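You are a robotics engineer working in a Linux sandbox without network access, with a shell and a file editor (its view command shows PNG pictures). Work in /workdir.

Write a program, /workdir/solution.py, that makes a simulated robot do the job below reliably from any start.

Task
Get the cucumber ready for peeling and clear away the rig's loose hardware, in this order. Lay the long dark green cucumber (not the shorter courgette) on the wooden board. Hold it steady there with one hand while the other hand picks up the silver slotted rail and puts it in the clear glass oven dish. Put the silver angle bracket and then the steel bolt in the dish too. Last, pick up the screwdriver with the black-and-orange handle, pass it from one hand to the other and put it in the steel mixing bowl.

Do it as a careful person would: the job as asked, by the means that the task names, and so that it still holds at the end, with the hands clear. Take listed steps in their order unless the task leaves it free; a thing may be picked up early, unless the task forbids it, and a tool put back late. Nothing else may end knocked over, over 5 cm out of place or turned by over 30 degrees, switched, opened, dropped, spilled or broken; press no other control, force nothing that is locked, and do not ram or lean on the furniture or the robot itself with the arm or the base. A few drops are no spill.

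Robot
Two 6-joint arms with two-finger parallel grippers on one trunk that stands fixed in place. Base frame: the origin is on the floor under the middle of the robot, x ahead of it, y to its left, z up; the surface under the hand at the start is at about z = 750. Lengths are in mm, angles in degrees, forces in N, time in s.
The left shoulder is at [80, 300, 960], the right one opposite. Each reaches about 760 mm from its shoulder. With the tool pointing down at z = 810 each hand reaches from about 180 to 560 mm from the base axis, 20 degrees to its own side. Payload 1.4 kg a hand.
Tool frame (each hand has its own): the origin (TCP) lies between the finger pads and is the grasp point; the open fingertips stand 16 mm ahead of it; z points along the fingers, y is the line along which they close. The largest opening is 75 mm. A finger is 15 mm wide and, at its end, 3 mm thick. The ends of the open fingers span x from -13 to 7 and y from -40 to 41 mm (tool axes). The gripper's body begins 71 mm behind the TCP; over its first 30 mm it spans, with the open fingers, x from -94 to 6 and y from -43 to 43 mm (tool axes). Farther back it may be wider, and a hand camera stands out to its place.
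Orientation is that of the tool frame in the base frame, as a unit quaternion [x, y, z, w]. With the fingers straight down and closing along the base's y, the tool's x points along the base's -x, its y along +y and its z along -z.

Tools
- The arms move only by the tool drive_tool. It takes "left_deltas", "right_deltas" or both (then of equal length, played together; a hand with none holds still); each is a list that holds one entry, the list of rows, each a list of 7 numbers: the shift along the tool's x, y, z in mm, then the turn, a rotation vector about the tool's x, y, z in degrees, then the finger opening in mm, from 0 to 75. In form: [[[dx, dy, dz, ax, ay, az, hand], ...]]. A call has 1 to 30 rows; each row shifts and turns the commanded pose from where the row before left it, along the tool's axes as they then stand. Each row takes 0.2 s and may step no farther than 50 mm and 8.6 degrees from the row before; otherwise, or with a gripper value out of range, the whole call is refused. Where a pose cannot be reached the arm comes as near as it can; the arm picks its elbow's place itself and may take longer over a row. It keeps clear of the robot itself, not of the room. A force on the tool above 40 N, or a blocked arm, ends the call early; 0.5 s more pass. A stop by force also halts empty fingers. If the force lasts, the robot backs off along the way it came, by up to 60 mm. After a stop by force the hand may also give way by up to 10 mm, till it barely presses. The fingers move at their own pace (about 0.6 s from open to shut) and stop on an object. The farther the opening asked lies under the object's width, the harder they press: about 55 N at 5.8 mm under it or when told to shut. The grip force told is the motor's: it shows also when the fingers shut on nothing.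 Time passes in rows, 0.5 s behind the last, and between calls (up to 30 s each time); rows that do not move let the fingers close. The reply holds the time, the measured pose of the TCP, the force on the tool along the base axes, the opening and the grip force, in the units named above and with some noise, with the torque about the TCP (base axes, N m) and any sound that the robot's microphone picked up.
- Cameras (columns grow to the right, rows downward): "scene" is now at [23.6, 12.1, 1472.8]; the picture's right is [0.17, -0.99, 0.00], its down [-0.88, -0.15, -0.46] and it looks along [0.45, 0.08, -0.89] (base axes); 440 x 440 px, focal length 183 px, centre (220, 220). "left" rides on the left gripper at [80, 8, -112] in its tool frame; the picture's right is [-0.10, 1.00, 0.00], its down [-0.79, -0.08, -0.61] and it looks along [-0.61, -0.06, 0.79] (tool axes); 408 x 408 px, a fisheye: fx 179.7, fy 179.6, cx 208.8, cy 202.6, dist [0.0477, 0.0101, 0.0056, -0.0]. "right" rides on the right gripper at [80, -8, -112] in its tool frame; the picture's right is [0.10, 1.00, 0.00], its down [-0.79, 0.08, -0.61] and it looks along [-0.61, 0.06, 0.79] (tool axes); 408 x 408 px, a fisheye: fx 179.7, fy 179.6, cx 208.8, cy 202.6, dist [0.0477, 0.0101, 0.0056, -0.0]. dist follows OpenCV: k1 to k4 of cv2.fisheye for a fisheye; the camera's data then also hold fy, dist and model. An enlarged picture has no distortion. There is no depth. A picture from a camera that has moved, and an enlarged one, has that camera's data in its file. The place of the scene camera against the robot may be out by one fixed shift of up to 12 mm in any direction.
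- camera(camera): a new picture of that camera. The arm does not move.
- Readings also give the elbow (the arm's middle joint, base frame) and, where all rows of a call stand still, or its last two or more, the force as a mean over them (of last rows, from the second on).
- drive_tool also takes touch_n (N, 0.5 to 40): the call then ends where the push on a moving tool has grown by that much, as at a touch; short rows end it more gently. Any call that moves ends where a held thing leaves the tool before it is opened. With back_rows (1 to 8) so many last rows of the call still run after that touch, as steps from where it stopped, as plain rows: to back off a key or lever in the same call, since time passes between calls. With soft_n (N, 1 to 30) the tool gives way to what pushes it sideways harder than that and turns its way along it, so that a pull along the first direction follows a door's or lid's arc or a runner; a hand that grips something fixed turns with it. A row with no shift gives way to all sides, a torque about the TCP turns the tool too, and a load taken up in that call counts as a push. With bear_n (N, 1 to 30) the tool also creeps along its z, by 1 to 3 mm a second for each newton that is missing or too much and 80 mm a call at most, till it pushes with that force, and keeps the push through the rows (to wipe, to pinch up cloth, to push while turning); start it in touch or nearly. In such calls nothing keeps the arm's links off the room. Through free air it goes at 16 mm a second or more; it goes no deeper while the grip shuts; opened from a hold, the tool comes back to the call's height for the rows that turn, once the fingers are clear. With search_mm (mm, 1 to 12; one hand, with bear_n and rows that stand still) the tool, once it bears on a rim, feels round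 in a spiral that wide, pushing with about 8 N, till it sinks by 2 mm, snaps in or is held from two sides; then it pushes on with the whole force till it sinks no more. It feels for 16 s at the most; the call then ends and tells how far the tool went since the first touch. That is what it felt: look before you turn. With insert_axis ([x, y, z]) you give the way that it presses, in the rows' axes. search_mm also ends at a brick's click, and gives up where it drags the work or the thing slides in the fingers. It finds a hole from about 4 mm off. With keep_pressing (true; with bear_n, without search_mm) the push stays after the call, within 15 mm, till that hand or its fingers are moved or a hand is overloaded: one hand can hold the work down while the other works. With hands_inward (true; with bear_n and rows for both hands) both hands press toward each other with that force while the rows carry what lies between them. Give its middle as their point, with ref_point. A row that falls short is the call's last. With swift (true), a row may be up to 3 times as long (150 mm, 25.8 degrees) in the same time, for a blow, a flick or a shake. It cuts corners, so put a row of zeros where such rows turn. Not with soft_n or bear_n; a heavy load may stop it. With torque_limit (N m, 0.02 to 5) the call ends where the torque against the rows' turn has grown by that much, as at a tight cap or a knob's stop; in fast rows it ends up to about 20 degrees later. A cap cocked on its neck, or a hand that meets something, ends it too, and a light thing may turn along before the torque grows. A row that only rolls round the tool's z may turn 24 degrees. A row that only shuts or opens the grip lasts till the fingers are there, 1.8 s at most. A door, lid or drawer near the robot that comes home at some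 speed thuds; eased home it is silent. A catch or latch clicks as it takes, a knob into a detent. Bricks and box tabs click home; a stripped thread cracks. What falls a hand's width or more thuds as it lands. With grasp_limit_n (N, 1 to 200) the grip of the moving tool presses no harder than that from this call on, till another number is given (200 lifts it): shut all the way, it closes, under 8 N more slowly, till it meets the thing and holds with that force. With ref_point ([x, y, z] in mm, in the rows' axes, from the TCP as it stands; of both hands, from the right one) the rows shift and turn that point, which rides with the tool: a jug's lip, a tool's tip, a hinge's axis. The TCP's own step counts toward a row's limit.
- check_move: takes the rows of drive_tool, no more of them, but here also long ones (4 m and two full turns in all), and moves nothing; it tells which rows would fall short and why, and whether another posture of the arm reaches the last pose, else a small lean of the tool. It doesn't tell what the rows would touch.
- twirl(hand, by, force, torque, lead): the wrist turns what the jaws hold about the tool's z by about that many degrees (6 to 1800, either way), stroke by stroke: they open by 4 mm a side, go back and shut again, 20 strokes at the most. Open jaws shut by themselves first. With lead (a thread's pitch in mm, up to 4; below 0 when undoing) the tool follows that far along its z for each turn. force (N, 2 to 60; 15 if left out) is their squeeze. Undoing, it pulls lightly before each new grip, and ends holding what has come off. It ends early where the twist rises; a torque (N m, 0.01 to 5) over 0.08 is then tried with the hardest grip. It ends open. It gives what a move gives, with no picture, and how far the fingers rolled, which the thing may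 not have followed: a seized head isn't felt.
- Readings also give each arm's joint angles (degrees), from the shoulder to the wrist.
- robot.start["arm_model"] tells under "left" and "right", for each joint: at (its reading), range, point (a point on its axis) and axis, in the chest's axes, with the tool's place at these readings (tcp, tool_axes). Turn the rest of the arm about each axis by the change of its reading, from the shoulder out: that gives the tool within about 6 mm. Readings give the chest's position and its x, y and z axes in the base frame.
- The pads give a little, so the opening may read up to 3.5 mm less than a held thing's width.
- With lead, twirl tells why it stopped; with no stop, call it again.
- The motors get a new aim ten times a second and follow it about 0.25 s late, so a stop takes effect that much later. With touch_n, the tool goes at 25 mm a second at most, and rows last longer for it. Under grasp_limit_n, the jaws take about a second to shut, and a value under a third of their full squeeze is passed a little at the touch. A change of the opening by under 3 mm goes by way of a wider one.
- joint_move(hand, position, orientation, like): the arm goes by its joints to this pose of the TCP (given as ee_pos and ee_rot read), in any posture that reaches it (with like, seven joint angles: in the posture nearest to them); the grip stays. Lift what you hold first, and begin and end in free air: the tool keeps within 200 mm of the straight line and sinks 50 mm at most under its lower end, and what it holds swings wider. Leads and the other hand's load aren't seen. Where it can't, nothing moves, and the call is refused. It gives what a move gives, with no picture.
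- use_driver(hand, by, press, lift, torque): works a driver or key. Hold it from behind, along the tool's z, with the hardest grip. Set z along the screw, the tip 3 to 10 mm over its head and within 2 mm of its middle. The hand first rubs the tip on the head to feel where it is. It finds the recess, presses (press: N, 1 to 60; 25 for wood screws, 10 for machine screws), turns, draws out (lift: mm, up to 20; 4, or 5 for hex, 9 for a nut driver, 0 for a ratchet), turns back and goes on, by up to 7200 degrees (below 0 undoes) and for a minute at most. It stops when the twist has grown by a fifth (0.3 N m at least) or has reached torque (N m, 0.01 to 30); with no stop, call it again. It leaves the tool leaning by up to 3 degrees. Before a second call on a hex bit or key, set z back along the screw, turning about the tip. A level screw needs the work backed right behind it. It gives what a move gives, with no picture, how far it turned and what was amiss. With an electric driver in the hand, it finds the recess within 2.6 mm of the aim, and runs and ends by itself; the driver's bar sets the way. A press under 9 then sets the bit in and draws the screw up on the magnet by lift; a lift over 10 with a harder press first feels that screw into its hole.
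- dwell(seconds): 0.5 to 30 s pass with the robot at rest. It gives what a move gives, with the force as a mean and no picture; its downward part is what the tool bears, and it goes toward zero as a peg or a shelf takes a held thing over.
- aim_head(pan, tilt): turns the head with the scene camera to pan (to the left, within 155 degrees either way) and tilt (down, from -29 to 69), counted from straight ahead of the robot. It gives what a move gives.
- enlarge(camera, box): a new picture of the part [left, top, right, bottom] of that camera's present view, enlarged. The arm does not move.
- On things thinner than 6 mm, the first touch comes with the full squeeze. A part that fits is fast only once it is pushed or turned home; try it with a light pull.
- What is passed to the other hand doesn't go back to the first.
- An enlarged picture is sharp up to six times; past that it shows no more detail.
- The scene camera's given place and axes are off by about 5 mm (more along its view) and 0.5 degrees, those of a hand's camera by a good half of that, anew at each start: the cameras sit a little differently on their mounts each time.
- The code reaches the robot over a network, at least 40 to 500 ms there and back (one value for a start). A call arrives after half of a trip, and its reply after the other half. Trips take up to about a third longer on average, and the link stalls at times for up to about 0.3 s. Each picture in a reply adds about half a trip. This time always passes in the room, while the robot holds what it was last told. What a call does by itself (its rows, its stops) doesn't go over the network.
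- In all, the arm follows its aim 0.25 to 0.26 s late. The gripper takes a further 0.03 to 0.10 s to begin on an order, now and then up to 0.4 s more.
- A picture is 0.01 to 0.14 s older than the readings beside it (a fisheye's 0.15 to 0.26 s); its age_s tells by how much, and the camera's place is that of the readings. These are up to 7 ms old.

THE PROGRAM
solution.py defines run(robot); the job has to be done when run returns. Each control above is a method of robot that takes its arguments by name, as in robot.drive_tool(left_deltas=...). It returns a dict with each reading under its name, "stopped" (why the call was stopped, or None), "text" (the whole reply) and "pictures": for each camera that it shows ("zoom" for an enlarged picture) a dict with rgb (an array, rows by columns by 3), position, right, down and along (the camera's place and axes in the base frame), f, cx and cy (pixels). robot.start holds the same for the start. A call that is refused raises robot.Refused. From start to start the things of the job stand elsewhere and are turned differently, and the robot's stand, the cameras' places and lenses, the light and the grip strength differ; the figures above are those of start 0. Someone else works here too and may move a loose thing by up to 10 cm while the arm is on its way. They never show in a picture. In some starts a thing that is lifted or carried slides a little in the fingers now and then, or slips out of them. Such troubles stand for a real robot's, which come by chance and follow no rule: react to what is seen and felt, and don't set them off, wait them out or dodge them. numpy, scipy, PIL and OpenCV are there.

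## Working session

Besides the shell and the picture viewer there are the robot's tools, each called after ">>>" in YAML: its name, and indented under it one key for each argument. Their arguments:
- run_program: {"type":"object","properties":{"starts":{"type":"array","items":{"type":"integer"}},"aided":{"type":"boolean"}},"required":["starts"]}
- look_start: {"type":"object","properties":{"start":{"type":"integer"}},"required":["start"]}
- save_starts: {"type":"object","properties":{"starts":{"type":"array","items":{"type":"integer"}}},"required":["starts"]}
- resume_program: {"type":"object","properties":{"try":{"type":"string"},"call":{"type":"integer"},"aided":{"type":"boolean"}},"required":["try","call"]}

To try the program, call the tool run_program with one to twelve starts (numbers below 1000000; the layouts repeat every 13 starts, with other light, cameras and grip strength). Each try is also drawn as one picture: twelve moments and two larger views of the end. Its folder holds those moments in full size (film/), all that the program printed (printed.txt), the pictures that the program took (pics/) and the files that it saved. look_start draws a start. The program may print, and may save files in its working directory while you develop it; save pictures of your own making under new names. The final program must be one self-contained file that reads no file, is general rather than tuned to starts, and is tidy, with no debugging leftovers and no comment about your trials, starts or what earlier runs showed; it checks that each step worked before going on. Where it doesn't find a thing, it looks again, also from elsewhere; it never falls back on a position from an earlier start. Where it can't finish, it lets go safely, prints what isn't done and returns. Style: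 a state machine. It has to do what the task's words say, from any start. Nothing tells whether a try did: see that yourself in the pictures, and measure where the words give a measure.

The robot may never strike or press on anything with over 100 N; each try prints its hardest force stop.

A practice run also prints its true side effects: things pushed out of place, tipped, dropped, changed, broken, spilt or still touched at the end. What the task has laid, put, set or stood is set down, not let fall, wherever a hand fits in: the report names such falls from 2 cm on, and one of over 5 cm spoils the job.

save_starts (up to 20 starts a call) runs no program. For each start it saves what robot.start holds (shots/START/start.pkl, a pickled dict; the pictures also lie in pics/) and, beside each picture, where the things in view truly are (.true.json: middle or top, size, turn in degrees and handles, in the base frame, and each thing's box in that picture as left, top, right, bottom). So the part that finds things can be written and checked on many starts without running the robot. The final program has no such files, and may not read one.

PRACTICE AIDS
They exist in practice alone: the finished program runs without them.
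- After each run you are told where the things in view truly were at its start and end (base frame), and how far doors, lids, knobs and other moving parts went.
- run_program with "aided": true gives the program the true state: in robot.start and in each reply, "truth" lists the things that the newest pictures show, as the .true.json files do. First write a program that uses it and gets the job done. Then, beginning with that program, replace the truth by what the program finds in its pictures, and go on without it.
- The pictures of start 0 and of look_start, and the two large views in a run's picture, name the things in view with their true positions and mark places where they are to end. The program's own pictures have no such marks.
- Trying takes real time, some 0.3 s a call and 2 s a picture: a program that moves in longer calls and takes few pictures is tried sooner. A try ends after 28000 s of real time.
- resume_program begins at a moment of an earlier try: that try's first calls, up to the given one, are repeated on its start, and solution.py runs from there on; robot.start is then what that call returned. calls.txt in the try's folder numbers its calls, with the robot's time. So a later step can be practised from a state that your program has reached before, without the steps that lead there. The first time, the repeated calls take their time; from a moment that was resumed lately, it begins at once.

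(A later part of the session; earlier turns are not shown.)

```bash
cd /workdir && cp solution.py dev/final_v2.py && sed -n 1,760p solution.py | cut -c1-125 | head -420
```

```text
"""Get the cucumber ready for peeling and clear away the rig's loose hardware.

The lines ruled on the table serve as a gauge that sets the cameras and the arms right. Pictures are
laid out on the table's plane, where outlines of the things' shapes are fitted to their colours. Grasps,
places and ways between them are planned with the arms' kinematics. A state machine (Job) works through
the errands, checks each step, and gets clear and looks again when one has failed.

Lengths are in mm, poses in the robot's base frame.
"""

import collections
import contextlib
import enum
import functools
import itertools

import cv2
import numpy as np
from scipy.spatial.transform import Rotation

TABLE = 750.0           # height of the table top
PITCH = 100.0           # spacing of the lines ruled on the table
UP = np.array([0.0, 0.0, 1.0])
FINGERS_DOWN = np.diag([-1.0, 1.0, -1.0])
OPEN = 75.0


# ---------------------------------------------------------------- geometry

def rotation(vector):
    """Rotation matrix of a rotation vector in radians."""
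    return cv2.Rodrigues(np.asarray(vector, float))[0]


def turn(axis, degrees):
    return rotation(np.radians(degrees) * np.asarray(axis, float))


def rotvec(matrix):
    return Rotation.from_matrix(matrix).as_rotvec()


def unit(vector):
    return np.asarray(vector, float) / (np.linalg.norm(vector) + 1e-12)


def heading(degrees):
    return np.array([np.cos(np.radians(degrees)), np.sin(np.radians(degrees)), 0.0])


def bearing(vector):
    return float(np.degrees(np.arctan2(vector[1], vector[0])))


def dot(first, second):
    return (first * second).sum(-1)


def spun(vectors, axis, angles):
    """Vectors turned about an axis by angles in radians."""
    angles = np.asarray(angles)[..., None]
    along = dot(vectors, axis)[..., None] * axis
    return along + (vectors - along) * np.cos(angles) + np.cross(axis, vectors) * np.sin(angles)


def angle_about(axis, first, second):
    """Radians by which first must turn about the axis to lie over second."""
    return np.arctan2(np.cross(first, second) @ axis, dot(first, second) - (first @ axis) * (second @ axis))


class Pose:
    """A place p and axes R (as columns), or a whole stack of them."""

    def __init__(self, p=(0, 0, 0), R=None):
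        self.p = np.array(p, float)
        self.R = np.eye(3) if R is None else np.array(R, float)

    def __matmul__(self, other):
        return Pose(self.p + (self.R @ other.p[..., None])[..., 0], self.R @ other.R)

    def __getitem__(self, index):
        return Pose(self.p[index], np.broadcast_to(self.R, self.p.shape + (3,))[index])

    def inverse(self):
        return Pose(-self.R.T @ self.p, self.R.T)

    def to_world(self, points):
        return np.asarray(points, float) @ self.R.T + self.p

    def to_local(self, points):
        return (np.asarray(points, float) - self.p) @ self.R

    def shifted(self, vector):
        return Pose(self.p + vector, self.R)

    def raised(self, height):
        return self.shifted(height * UP)

    def backed(self, distance):
        """This tool pose, drawn back along its fingers."""
        return self.shifted(-distance * self.R[..., 2])

    def nudged(self, step):
        """This pose after a shift and a turn about its own origin, both in base axes."""
        return Pose(self.p + step[:3], rotation(step[3:]) @ self.R)

    def step_to(self, other):
        return np.r_[other.p - self.p, rotvec(other.R @ self.R.T)]


def attitudes(yaws, pitches, rolls):
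    """The rotation matrices for all combinations of these angles."""
    return Rotation.from_euler("ZYX", list(itertools.product(yaws, pitches, rolls)), degrees=True).as_matrix()


def upright(x, y, z, yaw):
    return Pose([x, y, z], turn(UP, yaw))


def pointing(p, yaw=0.0, lean=0.0, toward=0.0):
    """Tool pose with the fingers down, turned by yaw, then leaning toward a bearing."""
    return Pose(p, turn(heading(toward - 90), lean) @ turn(UP, yaw) @ FINGERS_DOWN)


# ---------------------------------------------------------------- cameras

class View:
    """One picture with its lens, and the pose it was truly taken from."""

    def __init__(self, picture):
        self.rgb = picture["rgb"].astype(np.float32)
        u, _, v = np.linalg.svd(np.array([picture[k] for k in ("right", "down", "along")], float).T)
        self.pose = Pose(picture["position"], u @ v)
        self.focal = np.array([picture["f"], picture.get("fy", picture["f"])], float)
        self.centre = np.array([picture["cx"], picture["cy"]], float) - 0.5
        self.fisheye = picture["dist"] if picture.get("model") == "fisheye" else None
        self.size = self.rgb.shape[0]
        self.hidden = np.zeros(self.rgb.shape[:2], np.uint8)
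        if self.fisheye is not None:
            rows, columns = np.indices(self.hidden.shape)
            self.hidden[np.hypot(columns - self.centre[0], rows - self.centre[1]) > 0.5 * self.size] = 1

    def project(self, points):
        local = self.pose.to_local(points)
        if self.fisheye is None:
            return self.centre + self.focal * local[..., :2] / np.maximum(local[..., 2:], 1.0)
        radius = np.hypot(local[..., 0], local[..., 1]) + 1e-9
        angle = np.arctan2(radius, local[..., 2])
        bent = angle * np.polyval([*self.fisheye[::-1], 1.0], angle ** 2)
        return self.centre + self.focal * local[..., :2] * (bent / radius)[..., None]

    def rays(self, pixels):
        """Directions in the base frame through these pixels."""
        flat = (np.asarray(pixels, float) - self.centre) / self.focal
        if self.fisheye is None:
            return np.concatenate([flat, np.ones_like(flat[..., :1])], -1) @ self.pose.R.T
        bent = np.linalg.norm(flat, axis=-1, keepdims=True) + 1e-9
        angle = bent
        for _ in range(6):
            angle = bent / np.polyval([*self.fisheye[::-1], 1.0], angle ** 2)
        return np.concatenate([flat / bent * np.sin(angle), np.cos(angle)], -1) @ self.pose.R.T

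    def hide(self, clouds):
        """Mark what lies behind these convex clouds of points as out of sight."""
        for cloud in clouds:
            cloud = cloud[self.pose.to_local(cloud)[:, 2] > 10]
            if len(cloud) > 2:
                outline = cv2.convexHull(self.project(cloud).clip(-3000, 3000).astype(np.int32))
                cv2.fillConvexPoly(self.hidden, outline, 1)
                cv2.polylines(self.hidden, [outline], True, 1, 5)

    def sample(self, points):
        """The colours where a grid of points shows, and which of them are in sight."""
        pixels = self.project(points).astype(np.float32)
        columns, rows = np.ascontiguousarray(pixels[..., 0]), np.ascontiguousarray(pixels[..., 1])
        inside = (pixels.min(-1) > 1) & (pixels.max(-1) < self.size - 2)
        inside &= cv2.remap(self.hidden, columns, rows, cv2.INTER_NEAREST) == 0
        return cv2.remap(self.rgb, columns, rows, cv2.INTER_LINEAR), inside


def table_points(centre, half, step):
    """A grid of points on the table, to half (one number, or x and y) around the centre."""
    x, y = np.meshgrid(*[c + np.arange(-h, h + step / 2, step)
                         for c, h in zip(centre[:2], np.broadcast_to(half, 2))], indexing="ij")
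    return np.stack([x, y, np.full_like(x, TABLE)], -1)


def chroma(rgb):
    """Redness (log R/G) and yellowness (log G/B): colour apart from brightness."""
    logs = np.log(rgb + 4.0)
    return logs[..., 0] - logs[..., 1], logs[..., 1] - logs[..., 2]


def table_colour(rgb):
    """The table's colour among these pixels (the yellowest thing there is), or None."""
    red, yellow = chroma(rgb)
    warm = (red > 0.15) & (red < 0.6) & (yellow > 0.55)
    if warm.sum() < 500:
        return None
    return np.median(rgb[warm & (yellow > np.percentile(yellow[warm], 85) - 0.15)], 0)


# ---------------------------------------------------------------- the table's grid as a gauge

def grid_marks(view, centre, half, step=1.5):
    """Points on the table's lines: rays in camera axes, the base axis each line fixes, weights."""
    points = table_points(centre, half, step)
    image, usable = view.sample(points)
    away = points - view.pose.p
    usable &= (away ** 2).sum(-1) / abs(away[0, 0, 2]) / view.focal[0] < 4.5
    smooth = cv2.GaussianBlur(image, (0, 0), 1.5)
    colour = table_colour(smooth[usable])
    if colour is None:
        return np.zeros((0, 3)), np.zeros(0, int), np.zeros(0)
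    red, yellow = np.subtract(chroma(smooth), np.reshape(chroma(colour), (2, 1, 1)))
    table = usable & (abs(red - 0.02) < 0.11) & (yellow > -0.22)
    table = cv2.erode(table.astype(np.uint8), np.ones((5, 5))).astype(np.float32)
    light = np.log(image[..., 1] + 0.5 * image[..., 0] + 4)
    found = []
    for axis in (0, 1):
        shade, mask, places = [np.ascontiguousarray(a if axis else a.swapaxes(0, 1))
                               for a in (light, table, points)]
        shade = cv2.GaussianBlur(shade, (0, 1), 1.0)
        mask = mask * np.roll(mask, 4, 1) * np.roll(mask, -4, 1)
        cover = cv2.blur(mask, (1, 13))
        flanks = [cv2.blur((np.roll(shade, k, 1) - shade) * mask, (1, 13)) / (cover + 1e-6)
                  for k in (4, -4)]
        depth = (flanks[0] + flanks[1]) / 2
        peak = (cover > 0.75) & (np.minimum(*flanks) > 0.018) & (depth < 0.2)
        peak &= depth >= cv2.dilate(depth * (cover > 0.75), np.ones((1, 15)))
        peak[np.arange(len(peak)) % 4 > 0] = False
        before, at, after = np.roll(depth, 1, 1)[peak], depth[peak], np.roll(depth, -1, 1)[peak]
        marks = places[peak]
        marks[:, axis] += step * np.clip(
            0.5 * (before - after) / np.minimum(before - 2 * at + after, -1e-6), -0.5, 0.5)
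        found.append((view.pose.to_local(marks), np.full(len(at), axis), np.minimum(at / 0.06, 1)))
    return [np.concatenate(part) for part in zip(*found)]


def fit_grid(marks, frame, mount, phase, spread, step=np.zeros(6),
             scales=(20, 14, 9, 6, 4, 2.5, 1.5, 1.5)):
    """The step of a frame that carries a camera (at mount) which puts the marks on the grid.

    Returns the step, its covariance, and which marks agree with it."""
    rays, axis, weight = marks
    index = np.arange(len(axis))
    prior = np.linalg.inv(spread)
    for scale in np.repeat(scales, 3):
        moved = frame.nudged(step)
        camera = moved @ mount
        way = rays @ camera.R.T
        way = way / -np.minimum(way[:, 2:], -1e-3)
        hits = camera.p + way * (camera.p[2] - TABLE)
        miss = (hits[index, axis] - phase[axis] + PITCH / 2) % PITCH - PITCH / 2
        slope = np.c_[np.eye(2)[axis], way[index, axis]]
        jacobian = np.c_[slope, np.cross(hits - moved.p, slope)]
        slant = np.linalg.norm(way, axis=1)
        width = scale * slant / 1.2
        trust = weight / (1 + (miss / width) ** 2) ** 2 / width ** 2 / 3
        information = jacobian.T @ (jacobian * trust[:, None]) + prior
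        step = step - np.linalg.solve(information, jacobian.T @ (trust * miss) + prior @ step)
    return step, np.linalg.inv(information), abs(miss) < 1.6 * slant


def spread_of(mm, degrees):
    return np.diag(np.r_[np.full(3, mm), np.full(3, np.radians(degrees))] ** 2)


# ---------------------------------------------------------------- arm kinematics

class Kinematics:
    """The six joints of an arm, with room for the errors that its motors' readings hide.

    errors holds six joint offsets, then a shift and a turn of the whole arm about the
    place where its tool stood at the start."""

    JOINTS = [0, 1, 3, 4, 5, 6]

    def __init__(self, model, chest):
        self.home = np.radians(model["at"])[self.JOINTS]
        self.limits = np.radians(model["range"])[self.JOINTS]
        self.points = np.array(model["point"])[self.JOINTS] + chest
        self.axes = np.array([unit(model["axis"][j]) for j in self.JOINTS])
        u, _, v = np.linalg.svd(np.array(model["tool_axes"]).T)
        self.tool = Pose(np.array(model["tcp"]) + chest, u @ v)
        self.set_errors(np.zeros(12))

    def set_errors(self, errors):
        self.errors = errors
        spin = rotation(errors[9:])
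        bent = self.chain(self.home + errors[:6])[0]
        self.stand = Pose(self.tool.p + errors[6:9] - spin @ bent.p, spin)

    def chain(self, joints):
        """Tool pose, joint places and joint axes, as the motors would have them."""
        spin, shift, places, axes = np.eye(3), np.zeros(3), [], []
        for point, axis, angle in zip(self.points, self.axes, joints - self.home):
            places.append(spin @ point + shift)
            axes.append(spin @ axis)
            spin = spin @ rotation(axis * angle)
            shift = places[-1] - spin @ point
        return Pose(shift, spin) @ self.tool, np.array(places), np.array(axes)

    def as_read(self, joints):
        return self.chain(joints)[0]

    def true(self, joints):
        return self.stand @ self.chain(joints + self.errors[:6])[0]

    def refine(self, joints, tool):
        """Sharpen coarsely read joint angles by the finer reading of the tool's pose."""
        pose, places, axes = self.chain(joints)
        scale = np.repeat([1.0, 300.0], 3)
        jacobian = np.c_[np.cross(axes, pose.p - places), axes] * scale
        return joints + np.linalg.solve(jacobian @ jacobian.T + 400 * np.eye(6),
                                        jacobian @ (pose.step_to(tool) * scale))

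    def skeleton(self, joints):
        """The true tool pose, and the corners of the arm from the shoulder to the wrist."""
        tool, (_, shoulder, elbow, wrist, swivel, _), axes = self.chain(joints + self.errors[:6])
        crook = elbow + 60 * unit(spun(wrist - elbow, axes[2], np.radians(-76)))
        return self.stand @ tool, self.stand.to_world([shoulder, elbow, crook, wrist, swivel])

    def solve(self, pose):
        """Joint readings that truly bring the tool to a pose (or a stack of them), elbow up.

        Also returns the degrees left to the nearest joint's end: below 0 the pose is out of reach."""
        base, shoulder, elbow, wrist, swivel, roll = self.points
        yaw_axis, pitch_axis, _, _, swivel_axis, roll_axis = self.axes
        moved = self.stand.inverse() @ pose @ self.tool.inverse()
        hub = roll + roll_axis * ((swivel - roll) @ roll_axis)
        outward = moved.p + moved.R @ hub - base
        yaw = angle_about(yaw_axis, hub - base, outward)
        fingers = spun(moved.R @ roll_axis, yaw_axis, -yaw)
        side = pitch_axis @ np.cross(swivel_axis, roll_axis)
        swing = np.arcsin(np.clip(fingers @ pitch_axis * np.sign(side), -1, 1)) \
            - np.arctan(pitch_axis @ roll_axis / side)
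        pitch = angle_about(pitch_axis, spun(roll_axis, swivel_axis, swing), fingers)
        twist = angle_about(roll_axis, (spun(pitch_axis, yaw_axis, yaw)[..., None, :] @ moved.R)[..., 0, :],
                            spun(pitch_axis, swivel_axis, -swing))
        reach = base + spun(outward, yaw_axis, -yaw) - spun(hub - wrist, pitch_axis, pitch) - shoulder
        upper, fore = elbow - shoulder, wrist - elbow
        cosine = (dot(reach, reach) - upper @ upper - fore @ fore) / 2 / np.sqrt((upper @ upper) * (fore @ fore))
        crook = np.arccos(np.clip(cosine, -1, 1))
        bend = crook - angle_about(pitch_axis, upper, fore)
        lift = angle_about(pitch_axis, upper + spun(fore, pitch_axis, bend), reach)
        joints = self.home - self.errors[:6] + np.stack([yaw, lift, bend, pitch - lift - bend, swing, twist], -1)
        room = np.minimum(joints - self.limits[:, 0], self.limits[:, 1] - joints).min(-1)
        return joints, np.minimum(np.degrees(room), np.degrees(crook) - 14)

    def sensitivity(self, joints):
        """How the true tool pose changes with each of the errors."""
        errors, before = self.errors, self.true(joints)
        columns = []
        for change in np.eye(12) * 1e-4:
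            self.set_errors(errors + change)
            columns.append(before.step_to(self.true(joints)) / 1e-4)
        self.set_errors(errors)
        return np.array(columns).T


# ---------------------------------------------------------------- shapes

CORNERS = np.array(list(itertools.product((-1.0, 1.0), repeat=3)))
BALL = np.array([np.cos(up) * heading(around) + np.sin(up) * UP
                 for up in np.radians([-60, -30, 0, 30, 60]) for around in range(0, 360, 30)] + [UP, -UP])


class Block:
    """A box with edges rounded by a radius; with no width and height it is a capsule."""

    def __init__(self, centre, half, radius=0.0, colour=None, R=None):
        self.pose, self.half, self.radius, self.colour = Pose(centre, R), np.array(half, float), radius, colour
        corners = np.unique(self.pose.to_world(CORNERS * self.half), axis=0)
        self.cloud = (corners[:, None] + radius * BALL).reshape(-1, 3) if radius else corners
        # Upright faces mirror the table, so only the top of a box surely shows its own colour.
        self.face = self.cloud if radius or R is not None else corners[corners[:, 2] > self.pose.p[2]]

    def distance(self, points):
        out = abs(self.pose.to_local(points)) - self.half
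        return np.linalg.norm(np.maximum(out, 0), axis=-1) + np.minimum(out.max(-1), 0) - self.radius

    def skin(self, spacing):
        """Points all over the surface, for tests of clearance."""
        steps = [np.linspace(-h, h, int(np.ceil(2 * h / spacing)) + 1) for h in self.half]
        points = self.pose.to_world(list(itertools.product(*steps)))
        if self.radius:
            points = (points[:, None] + self.radius * BALL[::1 if self.radius > 25 else 5]).reshape(-1, 3)
        return points[self.distance(points) > -0.5]


class Rod:
    """A cut cone around a nearly level line along x; each end is (x, height, radius)."""

    def __init__(self, start, end, colour):
        self.xs, self.heights, self.radii = np.transpose([start, end]).astype(float)
        self.colour = colour
        self.cloud = self.face = np.array([(x, r * np.cos(a), z + r * np.sin(a))
                                           for x, z, r in (start, end) for a in np.radians(range(0, 360, 30))])

    def distance(self, points):
        x = points[..., 0]
        across = np.hypot(points[..., 1], points[..., 2] - np.interp(x, self.xs, self.heights))
        out = np.stack([abs(x - self.xs.mean()) - np.ptp(self.xs) / 2, across - np.interp(x, self.xs, self.radii)])
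        return np.linalg.norm(np.maximum(out, 0), axis=0) + np.minimum(out.max(0), 0)

    def skin(self, spacing):
        rings = self.cloud.reshape(2, -1, 3)
        return np.linspace(*rings, 2 + int(np.ptp(self.xs) / spacing / 2)).reshape(-1, 3)


def rods(stations, colours):
    return [Rod(start, end, colour) for (start, end), colour in zip(itertools.pairwise(stations), colours)]


class Shell:
    """The wall of a round bowl, from its profile of radii and heights."""

    def __init__(self, profile, colour):
        self.profile, self.colour = np.array(profile, float), colour
```

>>> run_program:
  starts: [77,78,79,80,81,82,83,84,85,86,87,88]

```text
start 77: the program ran to its end; ended at 384 s after 265 calls; force stops 0; side effects: none; picture: runs/022_start77/film.png
truly, at the start (base frame, mm): cucumber middle [401.0, 317.0, 774.0], turned -102.0 degrees; board top [420.0, 20.0, 772.0], turned 180.0 degrees; slotted rail middle [431.0, -222.0, 760.0], turned 90.0 degrees; oven dish middle [630.0, -250.0, 780.0], turned 90.0 degrees; angle bracket middle [430.0, -253.0, 770.0], turned 90.0 degrees; bolt middle [297.0, -162.0, 759.0], turned 70.0 degrees; cross screwdriver middle [400.0, -330.0, 765.0], turned -180.0 degrees; steel mixing bowl middle [660.0, 200.0, 800.0], turned 90.0 degrees; bottle gourd middle [332.0, -502.0, 794.0], turned 151.0 degrees; wooden board middle [420.0, 20.0, 761.0], turned 180.0 degrees; produce tray middle [690.0, 435.0, 759.0], turned -179.0 degrees; courgette middle [700.0, 395.0, 776.0], turned 178.0 degrees; sizing gauge middle [300.0, 630.0, 868.0], turned 90.0 degrees; aubergine middle [690.0, 475.0, 794.0], turned -177.0 degrees; gauge plunger middle [300.0, 630.0, 1057.0], slid to -0.0 (shut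 0.0, open 123.0)
truly, at the end (base frame, mm): cucumber middle [425.0, 22.0, 796.0], turned 180.0 degrees; board top [420.0, 20.0, 772.0], turned -180.0 degrees; slotted rail middle [639.0, -228.0, 766.0], turned 160.0 degrees; oven dish middle [630.0, -250.0, 780.0], turned 90.0 degrees; angle bracket middle [582.0, -241.0, 776.0], turned -1.0 degrees; bolt middle [670.0, -311.0, 765.0], turned 103.0 degrees; cross screwdriver middle [673.0, 251.0, 818.0], turned 106.0 degrees; steel mixing bowl middle [660.0, 200.0, 800.0], turned 89.0 degrees; bottle gourd middle [332.0, -502.0, 794.0], turned 151.0 degrees; gauge plunger middle [300.0, 630.0, 1057.0], slid to -0.0 (shut 0.0, open 123.0); sizing gauge middle [300.0, 630.0, 868.0], turned 90.0 degrees; wooden board middle [420.0, 20.0, 761.0], turned -180.0 degrees; produce tray middle [690.0, 435.0, 759.0], turned -179.0 degrees
truly, parts that move: gauge plunger slides from 0 (shut) to 123 (open) mm: -0 at the start, -0 to -0 on the way, -0 at the end; gauge power key slides from 0 (shut) to 2 (open) mm: -0 at the start, -0 to -0 on the way, -0 at the end; gauge clear key slides from 0 (shut) to 2 (open) mm: -0 at the start, -0 to -0 on the way, -0 at the end
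The job is done.

start 78: the program ran to its end; ended at 366 s after 266 calls; force stops 0; side effects: none; picture: runs/022_start78/film.png
truly, at the start (base frame, mm): cucumber middle [330.0, 365.0, 774.0], turned 39.0 degrees; board top [470.0, 20.0, 772.0], turned 180.0 degrees; slotted rail middle [481.0, -222.0, 760.0], turned 90.0 degrees; oven dish middle [680.0, -266.0, 780.0], turned 96.0 degrees; angle bracket middle [480.0, -253.0, 770.0], turned 90.0 degrees; bolt middle [341.0, -147.0, 759.0], turned -145.0 degrees; cross screwdriver middle [450.0, -330.0, 765.0], turned -180.0 degrees; steel mixing bowl middle [710.0, 200.0, 800.0], turned 90.0 degrees; bottle gourd middle [382.0, -502.0, 794.0], turned 151.0 degrees; wooden board middle [470.0, 20.0, 761.0], turned 180.0 degrees; sizing gauge middle [350.0, 630.0, 868.0], turned 90.0 degrees; gauge plunger middle [350.0, 630.0, 1057.0], slid to -0.0 (shut 0.0, open 123.0); produce tray middle [740.0, 435.0, 759.0], turned -179.0 degrees; courgette middle [750.0, 395.0, 776.0], turned 178.0 degrees; aubergine middle [740.0, 475.0, 794.0], turned -177.0 degrees
truly, at the end (base frame, mm): cucumber middle [467.0, 19.0, 796.0], turned 0.0 degrees; board top [470.0, 20.0, 772.0], turned -180.0 degrees; slotted rail middle [712.0, -272.0, 766.0], turned 25.0 degrees; oven dish middle [680.0, -266.0, 780.0], turned 95.0 degrees; angle bracket middle [654.0, -303.0, 776.0], turned 94.0 degrees; bolt middle [647.0, -248.0, 765.0], turned 168.0 degrees; cross screwdriver middle [731.0, 170.0, 813.0], turned -48.0 degrees; steel mixing bowl middle [710.0, 200.0, 800.0], turned 90.0 degrees; bottle gourd middle [382.0, -502.0, 794.0], turned 151.0 degrees; gauge plunger middle [350.0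, 630.0, 1057.0], slid to -0.0 (shut 0.0, open 123.0); sizing gauge middle [350.0, 630.0, 868.0], turned 90.0 degrees; wooden board middle [470.0, 20.0, 761.0], turned -180.0 degrees
truly, parts that move: gauge plunger slides from 0 (shut) to 123 (open) mm: -0 at the start, -0 to -0 on the way, -0 at the end
The job is done.

start 79: the program ran to its end; ended at 395 s after 266 calls; force stops 0; side effects: none; picture: runs/022_start79/film.png
truly, at the start (base frame, mm): cucumber middle [264.0, 309.0, 774.0], turned 98.0 degrees; board top [420.0, 20.0, 772.0], turned 180.0 degrees; slotted rail middle [353.0, -141.0, 760.0], turned 86.0 degrees; oven dish middle [630.0, -250.0, 780.0], turned 90.0 degrees; angle bracket middle [307.0, -214.0, 770.0], turned -3.0 degrees; bolt middle [497.0, -152.0, 759.0], turned 4.0 degrees; cross screwdriver middle [326.0, -327.0, 765.0], turned -171.0 degrees; steel mixing bowl middle [660.0, 200.0, 800.0], turned 90.0 degrees; bottle gourd middle [332.0, -502.0, 794.0], turned 151.0 degrees; wooden board middle [420.0, 20.0, 761.0], turned 180.0 degrees; produce tray middle [690.0, 435.0, 759.0], turned -179.0 degrees; courgette middle [700.0, 395.0, 776.0], turned 178.0 degrees; sizing gauge middle [300.0, 630.0, 868.0], turned 90.0 degrees; aubergine middle [690.0, 475.0, 794.0], turned -177.0 degrees; gauge plunger middle [300.0, 630.0, 1057.0], slid to -0.0 (shut 0.0, open 123.0)
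truly, at the end (base frame, mm): cucumber middle [420.0, 16.0, 796.0], turned -180.0 degrees; board top [420.0, 20.0, 772.0], turned 180.0 degrees; slotted rail middle [641.0, -263.0, 766.0], turned 2.0 degrees; oven dish middle [630.0, -250.0, 780.0], turned 90.0 degrees; angle bracket middle [590.0, -252.0, 776.0], turned 1.0 degrees; cross screwdriver middle [674.0, 247.0, 817.0], turned 100.0 degrees; steel mixing bowl middle [660.0, 200.0, 800.0], turned 90.0 degrees; bottle gourd middle [332.0, -502.0, 794.0], turned 151.0 degrees; gauge plunger middle [300.0, 630.0, 1057.0], slid to -0.0 (shut 0.0, open 123.0); sizing gauge middle [300.0, 630.0, 868.0], turned 90.0 degrees; wooden board middle [420.0, 20.0, 761.0], turned 180.0 degrees
truly, parts that move: gauge plunger slides from 0 (shut) to 123 (open) mm: -0 at the start, -0 to -0 on the way, -0 at the end
The job is done.

start 80: the program ran to its end; ended at 463 s after 261 calls; force stops 0; side effects: none; picture: runs/022_start80/film.png
truly, at the start (base frame, mm): cucumber middle [274.0, 394.0, 774.0], turned 123.0 degrees; board top [470.0, 70.0, 772.0], turned 180.0 degrees; slotted rail middle [481.0, -172.0, 760.0], turned 90.0 degrees; oven dish middle [679.0, -318.0, 780.0], turned -96.0 degrees; angle bracket middle [430.0, -107.0, 770.0], turned -45.0 degrees; bolt middle [532.0, -105.0, 759.0], turned 134.0 degrees; cross screwdriver middle [381.0, -275.0, 765.0], turned -5.0 degrees; steel mixing bowl middle [710.0, 250.0, 800.0], turned 90.0 degrees; bottle gourd middle [382.0, -452.0, 794.0], turned 151.0 degrees; wooden board middle [470.0, 70.0, 761.0], turned 180.0 degrees; sizing gauge middle [350.0, 680.0, 868.0], turned 90.0 degrees; courgette middle [750.0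, 445.0, 776.0], turned 178.0 degrees; produce tray middle [740.0, 485.0, 759.0], turned -179.0 degrees; gauge plunger middle [350.0, 680.0, 1057.0], slid to -0.0 (shut 0.0, open 123.0); aubergine middle [740.0, 525.0, 794.0], turned -177.0 degrees
truly, at the end (base frame, mm): cucumber middle [475.0, 68.0, 796.0], turned -180.0 degrees; board top [470.0, 70.0, 772.0], turned 180.0 degrees; slotted rail middle [685.0, -337.0, 766.0], turned 152.0 degrees; oven dish middle [679.0, -318.0, 780.0], turned -96.0 degrees; angle bracket middle [645.0, -295.0, 776.0], turned -6.0 degrees; cross screwdriver middle [732.0, 220.0, 813.0], turned -50.0 degrees; steel mixing bowl middle [710.0, 250.0, 800.0], turned 90.0 degrees; bottle gourd middle [382.0, -452.0, 794.0], turned 151.0 degrees; wooden board middle [470.0, 70.0, 761.0], turned 180.0 degrees; gauge plunger middle [350.0, 680.0, 1057.0], slid to -0.0 (shut 0.0, open 123.0); sizing gauge middle [350.0, 680.0, 868.0], turned 90.0 degrees
truly, parts that move: gauge plunger slides from 0 (shut) to 123 (open) mm: -0 at the start, -0 to -0 on the way, -0 at the end
The job is done.

start 81: the program ran to its end; ended at 406 s after 270 calls; force stops 0; side effects: none; picture: runs/022_start81/film.png
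truly, at the start (base frame, mm): cucumber middle [361.0, 343.0, 774.0], turned -34.0 degrees; board top [379.0, 68.0, 772.0], turned -13.0 degrees; slotted rail middle [481.0, -222.0, 760.0], turned 90.0 degrees; oven dish middle [706.0, -195.0, 780.0], turned 92.0 degrees; angle bracket middle [523.0, -269.0, 770.0], turned 85.0 degrees; bolt middle [422.0, -170.0, 759.0], turned -51.0 degrees; cross screwdriver middle [340.0, -312.0, 765.0], turned 163.0 degrees; steel mixing bowl middle [710.0, 200.0, 800.0], turned 90.0 degrees; bottle gourd middle [382.0, -502.0, 794.0], turned 151.0 degrees; wooden board middle [379.0, 68.0, 761.0], turned -13.0 degrees; sizing gauge middle [350.0, 630.0, 868.0], turned 90.0 degrees; produce tray middle [740.0, 435.0, 759.0], turned -179.0 degrees; courgette middle [750.0, 395.0, 776.0], turned 178.0 degrees; aubergine middle [740.0, 475.0, 794.0], turned -177.0 degrees
truly, at the end (base frame, mm): cucumber middle [372.0, 68.0, 796.0], turned -13.0 degrees; board top [379.0, 68.0, 772.0], turned -12.0 degrees; slotted rail middle [729.0, -195.0, 766.0], turned -178.0 degrees; oven dish middle [706.0, -195.0, 780.0], turned 92.0 degrees; angle bracket middle [675.0, -226.0, 776.0], turned 29.0 degrees; cross screwdriver middle [721.0, 248.0, 815.0], turned 107.0 degrees; steel mixing bowl middle [710.0, 200.0, 800.0], turned 91.0 degrees; bottle gourd middle [382.0, -502.0, 794.0], turned 151.0 degrees; wooden board middle [379.0, 68.0, 761.0], turned -12.0 degrees; gauge plunger middle [350.0, 630.0, 1057.0], slid to -0.0 (shut 0.0, open 123.0); sizing gauge middle [350.0, 630.0, 868.0], turned 90.0 degrees
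truly, parts that move: gauge plunger slides from 0 (shut) to 123 (open) mm: -0 at the start, -0 to -0 on the way, -0 at the end
The job is done.

start 82: the program ran to its end; ended at 425 s after 287 calls; force stops 0; side effects: none; picture: runs/022_start82/film.png
truly, at the start (base frame, mm): cucumber middle [264.0, 308.0, 774.0], turned 96.0 degrees; board top [470.0, -30.0, 772.0], turned 180.0 degrees; slotted rail middle [481.0, -272.0, 760.0], turned 90.0 degrees; oven dish middle [680.0, -300.0, 780.0], turned 90.0 degrees; angle bracket middle [480.0, -303.0, 770.0], turned 90.0 degrees; bolt middle [375.0, -209.0, 759.0], turned -132.0 degrees; cross screwdriver middle [371.0, -365.0, 765.0], turned -5.0 degrees; steel mixing bowl middle [710.0, 150.0, 800.0], turned 90.0 degrees; bottle gourd middle [382.0, -552.0, 794.0], turned 151.0 degrees; sizing gauge middle [350.0, 580.0, 868.0], turned 90.0 degrees; wooden board middle [470.0, -30.0, 761.0], turned 180.0 degrees; gauge plunger middle [350.0, 580.0, 1057.0], slid to -0.0 (shut 0.0, open 123.0); produce tray middle [740.0, 385.0, 759.0], turned -179.0 degrees; courgette middle [750.0, 345.0, 776.0], turned 178.0 degrees; aubergine middle [740.0, 425.0, 794.0], turned -177.0 degrees
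truly, at the end (base frame, mm): cucumber middle [469.0, -33.0, 796.0], turned 179.0 degrees; board top [470.0, -30.0, 772.0], turned 180.0 degrees; slotted rail middle [702.0, -308.0, 766.0], turned 174.0 degrees; oven dish middle [680.0, -300.0, 780.0], turned 90.0 degrees; angle bracket middle [648.0, -298.0, 776.0], turned -5.0 degrees; cross screwdriver middle [711.0, 113.0, 813.0], turned -87.0 degrees; steel mixing bowl middle [710.0, 150.0, 800.0], turned 90.0 degrees; bottle gourd middle [382.0, -552.0, 794.0], turned 151.0 degrees; gauge plunger middle [350.0, 580.0, 1057.0], slid to -0.0 (shut 0.0, open 123.0); sizing gauge middle [350.0, 580.0, 868.0], turned 90.0 degrees; wooden board middle [470.0, -30.0, 761.0], turned 180.0 degrees
truly, parts that move: gauge plunger slides from 0 (shut) to 123 (open) mm: -0 at the start, -0 to -0 on the way, -0 at the end
The job is done.

start 83: the program ran to its end; ended at 520 s after 329 calls; force stops 0; side effects: none; picture: runs/022_start83/film.png
truly, at the start (base frame, mm): cucumber middle [338.0, 263.0, 774.0], turned 41.0 degrees; board top [470.0, -30.0, 772.0], turned 180.0 degrees; slotted rail middle [481.0, -272.0, 760.0], turned 90.0 degrees; oven dish middle [664.0, -361.0, 780.0], turned 88.0 degrees; angle bracket middle [500.0, -321.0, 770.0], turned 82.0 degrees; bolt middle [422.0, -216.0, 759.0], turned -15.0 degrees; cross screwdriver middle [450.0, -380.0, 765.0], turned -180.0 degrees; steel mixing bowl middle [710.0, 150.0, 800.0], turned 90.0 degrees; bottle gourd middle [382.0, -552.0, 794.0], turned 151.0 degrees; sizing gauge middle [350.0, 580.0, 868.0], turned 90.0 degrees; wooden board middle [470.0, -30.0, 761.0], turned 180.0 degrees; produce tray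 middle [740.0, 385.0, 759.0], turned -179.0 degrees; courgette middle [750.0, 345.0, 776.0], turned 178.0 degrees; aubergine middle [740.0, 425.0, 794.0], turned -177.0 degrees
truly, at the end (base frame, mm): cucumber middle [470.0, -28.0, 796.0], turned -1.0 degrees; board top [470.0, -30.0, 772.0], turned 180.0 degrees; slotted rail middle [680.0, -370.0, 766.0], turned 16.0 degrees; oven dish middle [664.0, -361.0, 780.0], turned 88.0 degrees; angle bracket middle [634.0, -385.0, 776.0], turned 26.0 degrees; cross screwdriver middle [709.0, 109.0, 814.0], turned -78.0 degrees; steel mixing bowl middle [710.0, 150.0, 800.0], turned 90.0 degrees; bottle gourd middle [382.0, -552.0, 794.0], turned 151.0 degrees; gauge plunger middle [350.0, 580.0, 1057.0], slid to -0.0 (shut 0.0, open 123.0); sizing gauge middle [350.0, 580.0, 868.0], turned 90.0 degrees; wooden board middle [470.0, -30.0, 761.0], turned 180.0 degrees
truly, parts that move: gauge plunger slides from 0 (shut) to 123 (open) mm: -0 at the start, -0 to -0 on the way, -0 at the end
The job is done.

start 84: the program ran to its end; ended at 389 s after 276 calls; force stops 0; side effects: none; picture: runs/022_start84/film.png
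truly, at the start (base frame, mm): cucumber middle [302.0, 461.0, 774.0], turned -2.0 degrees; board top [307.0, 70.0, 772.0], turned 104.0 degrees; slotted rail middle [431.0, -172.0, 760.0], turned 90.0 degrees; oven dish middle [637.0, -224.0, 780.0], turned 81.0 degrees; angle bracket middle [430.0, -203.0, 770.0], turned 90.0 degrees; bolt middle [306.0, -169.0, 759.0], turned -154.0 degrees; cross screwdriver middle [406.0, -280.0, 765.0], turned 168.0 degrees; steel mixing bowl middle [660.0, 250.0, 800.0], turned 90.0 degrees; bottle gourd middle [332.0, -452.0, 794.0], turned 151.0 degrees; wooden board middle [307.0, 70.0, 761.0], turned 104.0 degrees; courgette middle [700.0, 445.0, 776.0], turned 178.0 degrees; produce tray middle [690.0, 485.0, 759.0], turned -179.0 degrees; aubergine middle [690.0, 525.0, 794.0], turned -177.0 degrees; sizing gauge middle [300.0, 680.0, 868.0], turned 90.0 degrees; gauge plunger middle [300.0, 680.0, 1057.0], slid to -0.0 (shut 0.0, open 123.0)
truly, at the end (base frame, mm): cucumber middle [303.0, 74.0, 796.0], turned -76.0 degrees; board top [307.0, 70.0, 772.0], turned 104.0 degrees; slotted rail middle [660.0, -216.0, 766.0], turned 150.0 degrees; oven dish middle [637.0, -224.0, 780.0], turned 81.0 degrees; angle bracket middle [620.0, -162.0, 776.0], turned 80.0 degrees; cross screwdriver middle [671.0, 299.0, 815.0], turned 106.0 degrees; steel mixing bowl middle [660.0, 250.0, 800.0], turned 89.0 degrees; bottle gourd middle [332.0, -452.0, 794.0], turned 151.0 degrees; wooden board middle [307.0, 70.0, 761.0], turned 104.0 degrees; sizing gauge middle [300.0, 680.0, 868.0], turned 90.0 degrees
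truly, parts that move: gauge plunger slides from 0 (shut) to 123 (open) mm: -0 at the start, -0 to -0 on the way, -0 at the end
The job is done.

start 85: the program ran to its end; ended at 390 s after 270 calls; force stops 0; side effects: none; picture: runs/022_start85/film.png
truly, at the start (base frame, mm): cucumber middle [298.0, 344.0, 774.0], turned 125.0 degrees; board top [324.0, 35.0, 772.0], turned -174.0 degrees; slotted rail middle [431.0, -222.0, 760.0], turned 90.0 degrees; oven dish middle [653.0, -283.0, 780.0], turned -87.0 degrees; angle bracket middle [430.0, -253.0, 770.0], turned 90.0 degrees; bolt middle [415.0, -150.0, 759.0], turned 6.0 degrees; cross screwdriver middle [400.0, -330.0, 765.0], turned -180.0 degrees; steel mixing bowl middle [660.0, 200.0, 800.0], turned 90.0 degrees; bottle gourd middle [332.0, -502.0, 794.0], turned 151.0 degrees; wooden board middle [324.0, 35.0, 761.0], turned -174.0 degrees; produce tray middle [690.0, 435.0, 759.0], turned -179.0 degrees; courgette middle [700.0, 395.0, 776.0], turned 178.0 degrees; sizing gauge middle [300.0, 630.0, 868.0], turned 90.0 degrees; aubergine middle [690.0, 475.0, 794.0], turned -177.0 degrees; gauge plunger middle [300.0, 630.0, 1057.0], slid to -0.0 (shut 0.0, open 123.0)
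truly, at the end (base frame, mm): cucumber middle [336.0, 34.0, 796.0], turned -175.0 degrees; board top [324.0, 35.0, 772.0], turned -174.0 degrees; slotted rail middle [655.0, -290.0, 766.0], turned -169.0 degrees; oven dish middle [653.0, -283.0, 780.0], turned -87.0 degrees; angle bracket middle [614.0, -303.0, 776.0], turned 17.0 degrees; cross screwdriver middle [666.0, 242.0, 813.0], turned 107.0 degrees; steel mixing bowl middle [661.0, 200.0, 800.0], turned 91.0 degrees; bottle gourd middle [332.0, -502.0, 794.0], turned 151.0 degrees; gauge plunger middle [300.0, 630.0, 1057.0], slid to -0.0 (shut 0.0, open 123.0); sizing gauge middle [300.0, 630.0, 868.0], turned 90.0 degrees; wooden board middle [324.0, 35.0, 761.0], turned -174.0 degrees
truly, parts that move: gauge plunger slides from 0 (shut) to 123 (open) mm: -0 at the start, -0 to -0 on the way, -0 at the end
The job is done.

start 86: the program ran to its end; ended at 419 s after 258 calls; force stops 0; side effects: none; picture: runs/022_start86/film.png
truly, at the start (base frame, mm): cucumber middle [263.0, 300.0, 774.0], turned -62.0 degrees; board top [344.0, -35.0, 772.0], turned -179.0 degrees; slotted rail middle [431.0, -272.0, 760.0], turned 90.0 degrees; oven dish middle [642.0, -325.0, 780.0], turned -84.0 degrees; angle bracket middle [416.0, -328.0, 770.0], turned 87.0 degrees; bolt middle [309.0, -200.0, 759.0], turned -154.0 degrees; cross screwdriver middle [339.0, -393.0, 765.0], turned 7.0 degrees; steel mixing bowl middle [660.0, 150.0, 800.0], turned 90.0 degrees; bottle gourd middle [332.0, -552.0, 794.0], turned 151.0 degrees; wooden board middle [344.0, -35.0, 761.0], turned -179.0 degrees; sizing gauge middle [300.0, 580.0, 868.0], turned 90.0 degrees; produce tray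 middle [690.0, 385.0, 759.0], turned -179.0 degrees; courgette middle [700.0, 345.0, 776.0], turned 178.0 degrees; aubergine middle [690.0, 425.0, 794.0], turned -177.0 degrees
truly, at the end (base frame, mm): cucumber middle [339.0, -35.0, 796.0], turned 1.0 degrees; board top [344.0, -35.0, 772.0], turned -179.0 degrees; slotted rail middle [640.0, -335.0, 766.0], turned -175.0 degrees; oven dish middle [642.0, -325.0, 780.0], turned -84.0 degrees; angle bracket middle [589.0, -337.0, 776.0], turned 4.0 degrees; cross screwdriver middle [676.0, 101.0, 816.0], turned -100.0 degrees; steel mixing bowl middle [660.0, 150.0, 800.0], turned 90.0 degrees; bottle gourd middle [332.0, -552.0, 794.0], turned 151.0 degrees; gauge plunger middle [300.0, 580.0, 1057.0], slid to -0.0 (shut 0.0, open 123.0); sizing gauge middle [300.0, 580.0, 868.0], turned 90.0 degrees; wooden board middle [344.0, -35.0, 761.0], turned -179.0 degrees; produce tray middle [690.0, 385.0, 759.0], turned -179.0 degrees; courgette middle [700.0, 345.0, 776.0], turned 178.0 degrees
truly, parts that move: gauge plunger slides from 0 (shut) to 123 (open) mm: -0 at the start, -0 to -0 on the way, -0 at the end
The job is done.

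start 87: the program ran to its end; ended at 473 s after 290 calls; force stops 0; side effects: none; picture: runs/022_start87/film.png
truly, at the start (base frame, mm): cucumber middle [370.0, 312.0, 774.0], turned 130.0 degrees; board top [470.0, 20.0, 772.0], turned 180.0 degrees; slotted rail middle [481.0, -222.0, 760.0], turned 90.0 degrees; oven dish middle [680.0, -250.0, 780.0], turned 90.0 degrees; angle bracket middle [480.0, -253.0, 770.0], turned 90.0 degrees; bolt middle [455.0, -171.0, 759.0], turned 154.0 degrees; cross screwdriver middle [416.0, -335.0, 765.0], turned -171.0 degrees; steel mixing bowl middle [710.0, 200.0, 800.0], turned 90.0 degrees; bottle gourd middle [382.0, -502.0, 794.0], turned 151.0 degrees; wooden board middle [470.0, 20.0, 761.0], turned 180.0 degrees; sizing gauge middle [350.0, 630.0, 868.0], turned 90.0 degrees; produce tray middle [740.0, 435.0, 759.0], turned -179.0 degrees; courgette middle [750.0, 395.0, 776.0], turned 178.0 degrees; aubergine middle [740.0, 475.0, 794.0], turned -177.0 degrees
truly, at the end (base frame, mm): cucumber middle [474.0, 13.0, 796.0], turned 180.0 degrees; board top [470.0, 20.0, 772.0], turned 180.0 degrees; slotted rail middle [712.0, -238.0, 766.0], turned 175.0 degrees; oven dish middle [680.0, -250.0, 780.0], turned 90.0 degrees; angle bracket middle [647.0, -296.0, 776.0], turned -3.0 degrees; bolt middle [664.0, -225.0, 762.0], turned 177.0 degrees; cross screwdriver middle [717.0, 162.0, 811.0], turned -93.0 degrees; steel mixing bowl middle [710.0, 200.0, 800.0], turned 90.0 degrees; bottle gourd middle [382.0, -502.0, 794.0], turned 151.0 degrees; gauge plunger middle [350.0, 630.0, 1057.0], slid to -0.0 (shut 0.0, open 123.0); sizing gauge middle [350.0, 630.0, 868.0],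 turned 90.0 degrees; wooden board middle [470.0, 20.0, 761.0], turned 180.0 degrees
truly, parts that move: gauge plunger slides from 0 (shut) to 123 (open) mm: -0 at the start, -0 to -0 on the way, -0 at the end
Setback: the bolt slipped out of the right hand.
The job is done.

start 88: the program ran to its end; ended at 440 s after 267 calls; force stops 0; side effects: none; picture: runs/022_start88/film.png
truly, at the start (base frame, mm): cucumber middle [331.0, 386.0, 774.0], turned 126.0 degrees; board top [361.0, 86.0, 772.0], turned 4.0 degrees; slotted rail middle [431.0, -172.0, 760.0], turned 90.0 degrees; oven dish middle [658.0, -120.0, 780.0], turned 97.0 degrees; angle bracket middle [430.0, -203.0, 770.0], turned 90.0 degrees; bolt middle [461.0, -103.0, 759.0], turned 158.0 degrees; cross screwdriver middle [433.0, -269.0, 765.0], turned 8.0 degrees; steel mixing bowl middle [660.0, 250.0, 800.0], turned 90.0 degrees; bottle gourd middle [332.0, -452.0, 794.0], turned 151.0 degrees; wooden board middle [361.0, 86.0, 761.0], turned 4.0 degrees; courgette middle [700.0, 445.0, 776.0], turned 178.0 degrees; produce tray middle [690.0, 485.0, 759.0], turned -179.0 degrees; aubergine middle [690.0, 525.0, 794.0], turned -177.0 degrees; sizing gauge middle [300.0, 680.0, 868.0], turned 90.0 degrees; gauge plunger middle [300.0, 680.0, 1057.0], slid to -0.0 (shut 0.0, open 123.0)
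truly, at the end (base frame, mm): cucumber middle [364.0, 86.0, 796.0], turned -176.0 degrees; board top [361.0, 86.0, 772.0], turned 4.0 degrees; slotted rail middle [678.0, -126.0, 766.0], turned -173.0 degrees; oven dish middle [658.0, -120.0, 780.0], turned 97.0 degrees; angle bracket middle [631.0, -122.0, 776.0], turned 7.0 degrees; cross screwdriver middle [673.0, 284.0, 813.0], turned 68.0 degrees; steel mixing bowl middle [659.0, 250.0, 800.0], turned 89.0 degrees; bottle gourd middle [332.0, -452.0, 794.0], turned 151.0 degrees; wooden board middle [361.0, 86.0, 761.0], turned 4.0 degrees; sizing gauge middle [300.0, 680.0, 868.0], turned 90.0 degrees
truly, parts that move: gauge plunger slides from 0 (shut) to 123 (open) mm: -0 at the start, -0 to -0 on the way, -0 at the end
The job is done.
```

```bash
cd /workdir && cmp solution.py dev/final_v2.py && ls runs/022_start87 runs/022_start87/film && ls runs/022_start87/pics | tail -30 && cat runs/022_start87/printed.txt
```

```text
runs/022_start87:
calls.txt
film
film.png
pics
printed.txt
solution.py

runs/022_start87/film:
00_0s.png
01_13s.png
02_41s.png
03_73s.png
04_94s.png
05_124s.png
06_156s.png
07_200s.png
08_255s.png
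09_324s.png
10_403s.png
11_473s.png
277_zoom.json
277_zoom.png
282_right.json
282_right.png
283_zoom.json
283_zoom.png
287_left.json
287_left.png
289_zoom.json
289_zoom.png
305_left.json
305_left.png
306_zoom.json
306_zoom.png
324_zoom.json
324_zoom.png
325_scene.json
325_scene.png
326_zoom.json
326_zoom.png
327_zoom.json
327_zoom.png
328_zoom.json
328_zoom.png
329_zoom.json
329_zoom.png
330_zoom.json
330_zoom.png
331_zoom.json
331_zoom.png
Setback: the bolt slipped out of the right hand.
The job is done.
```

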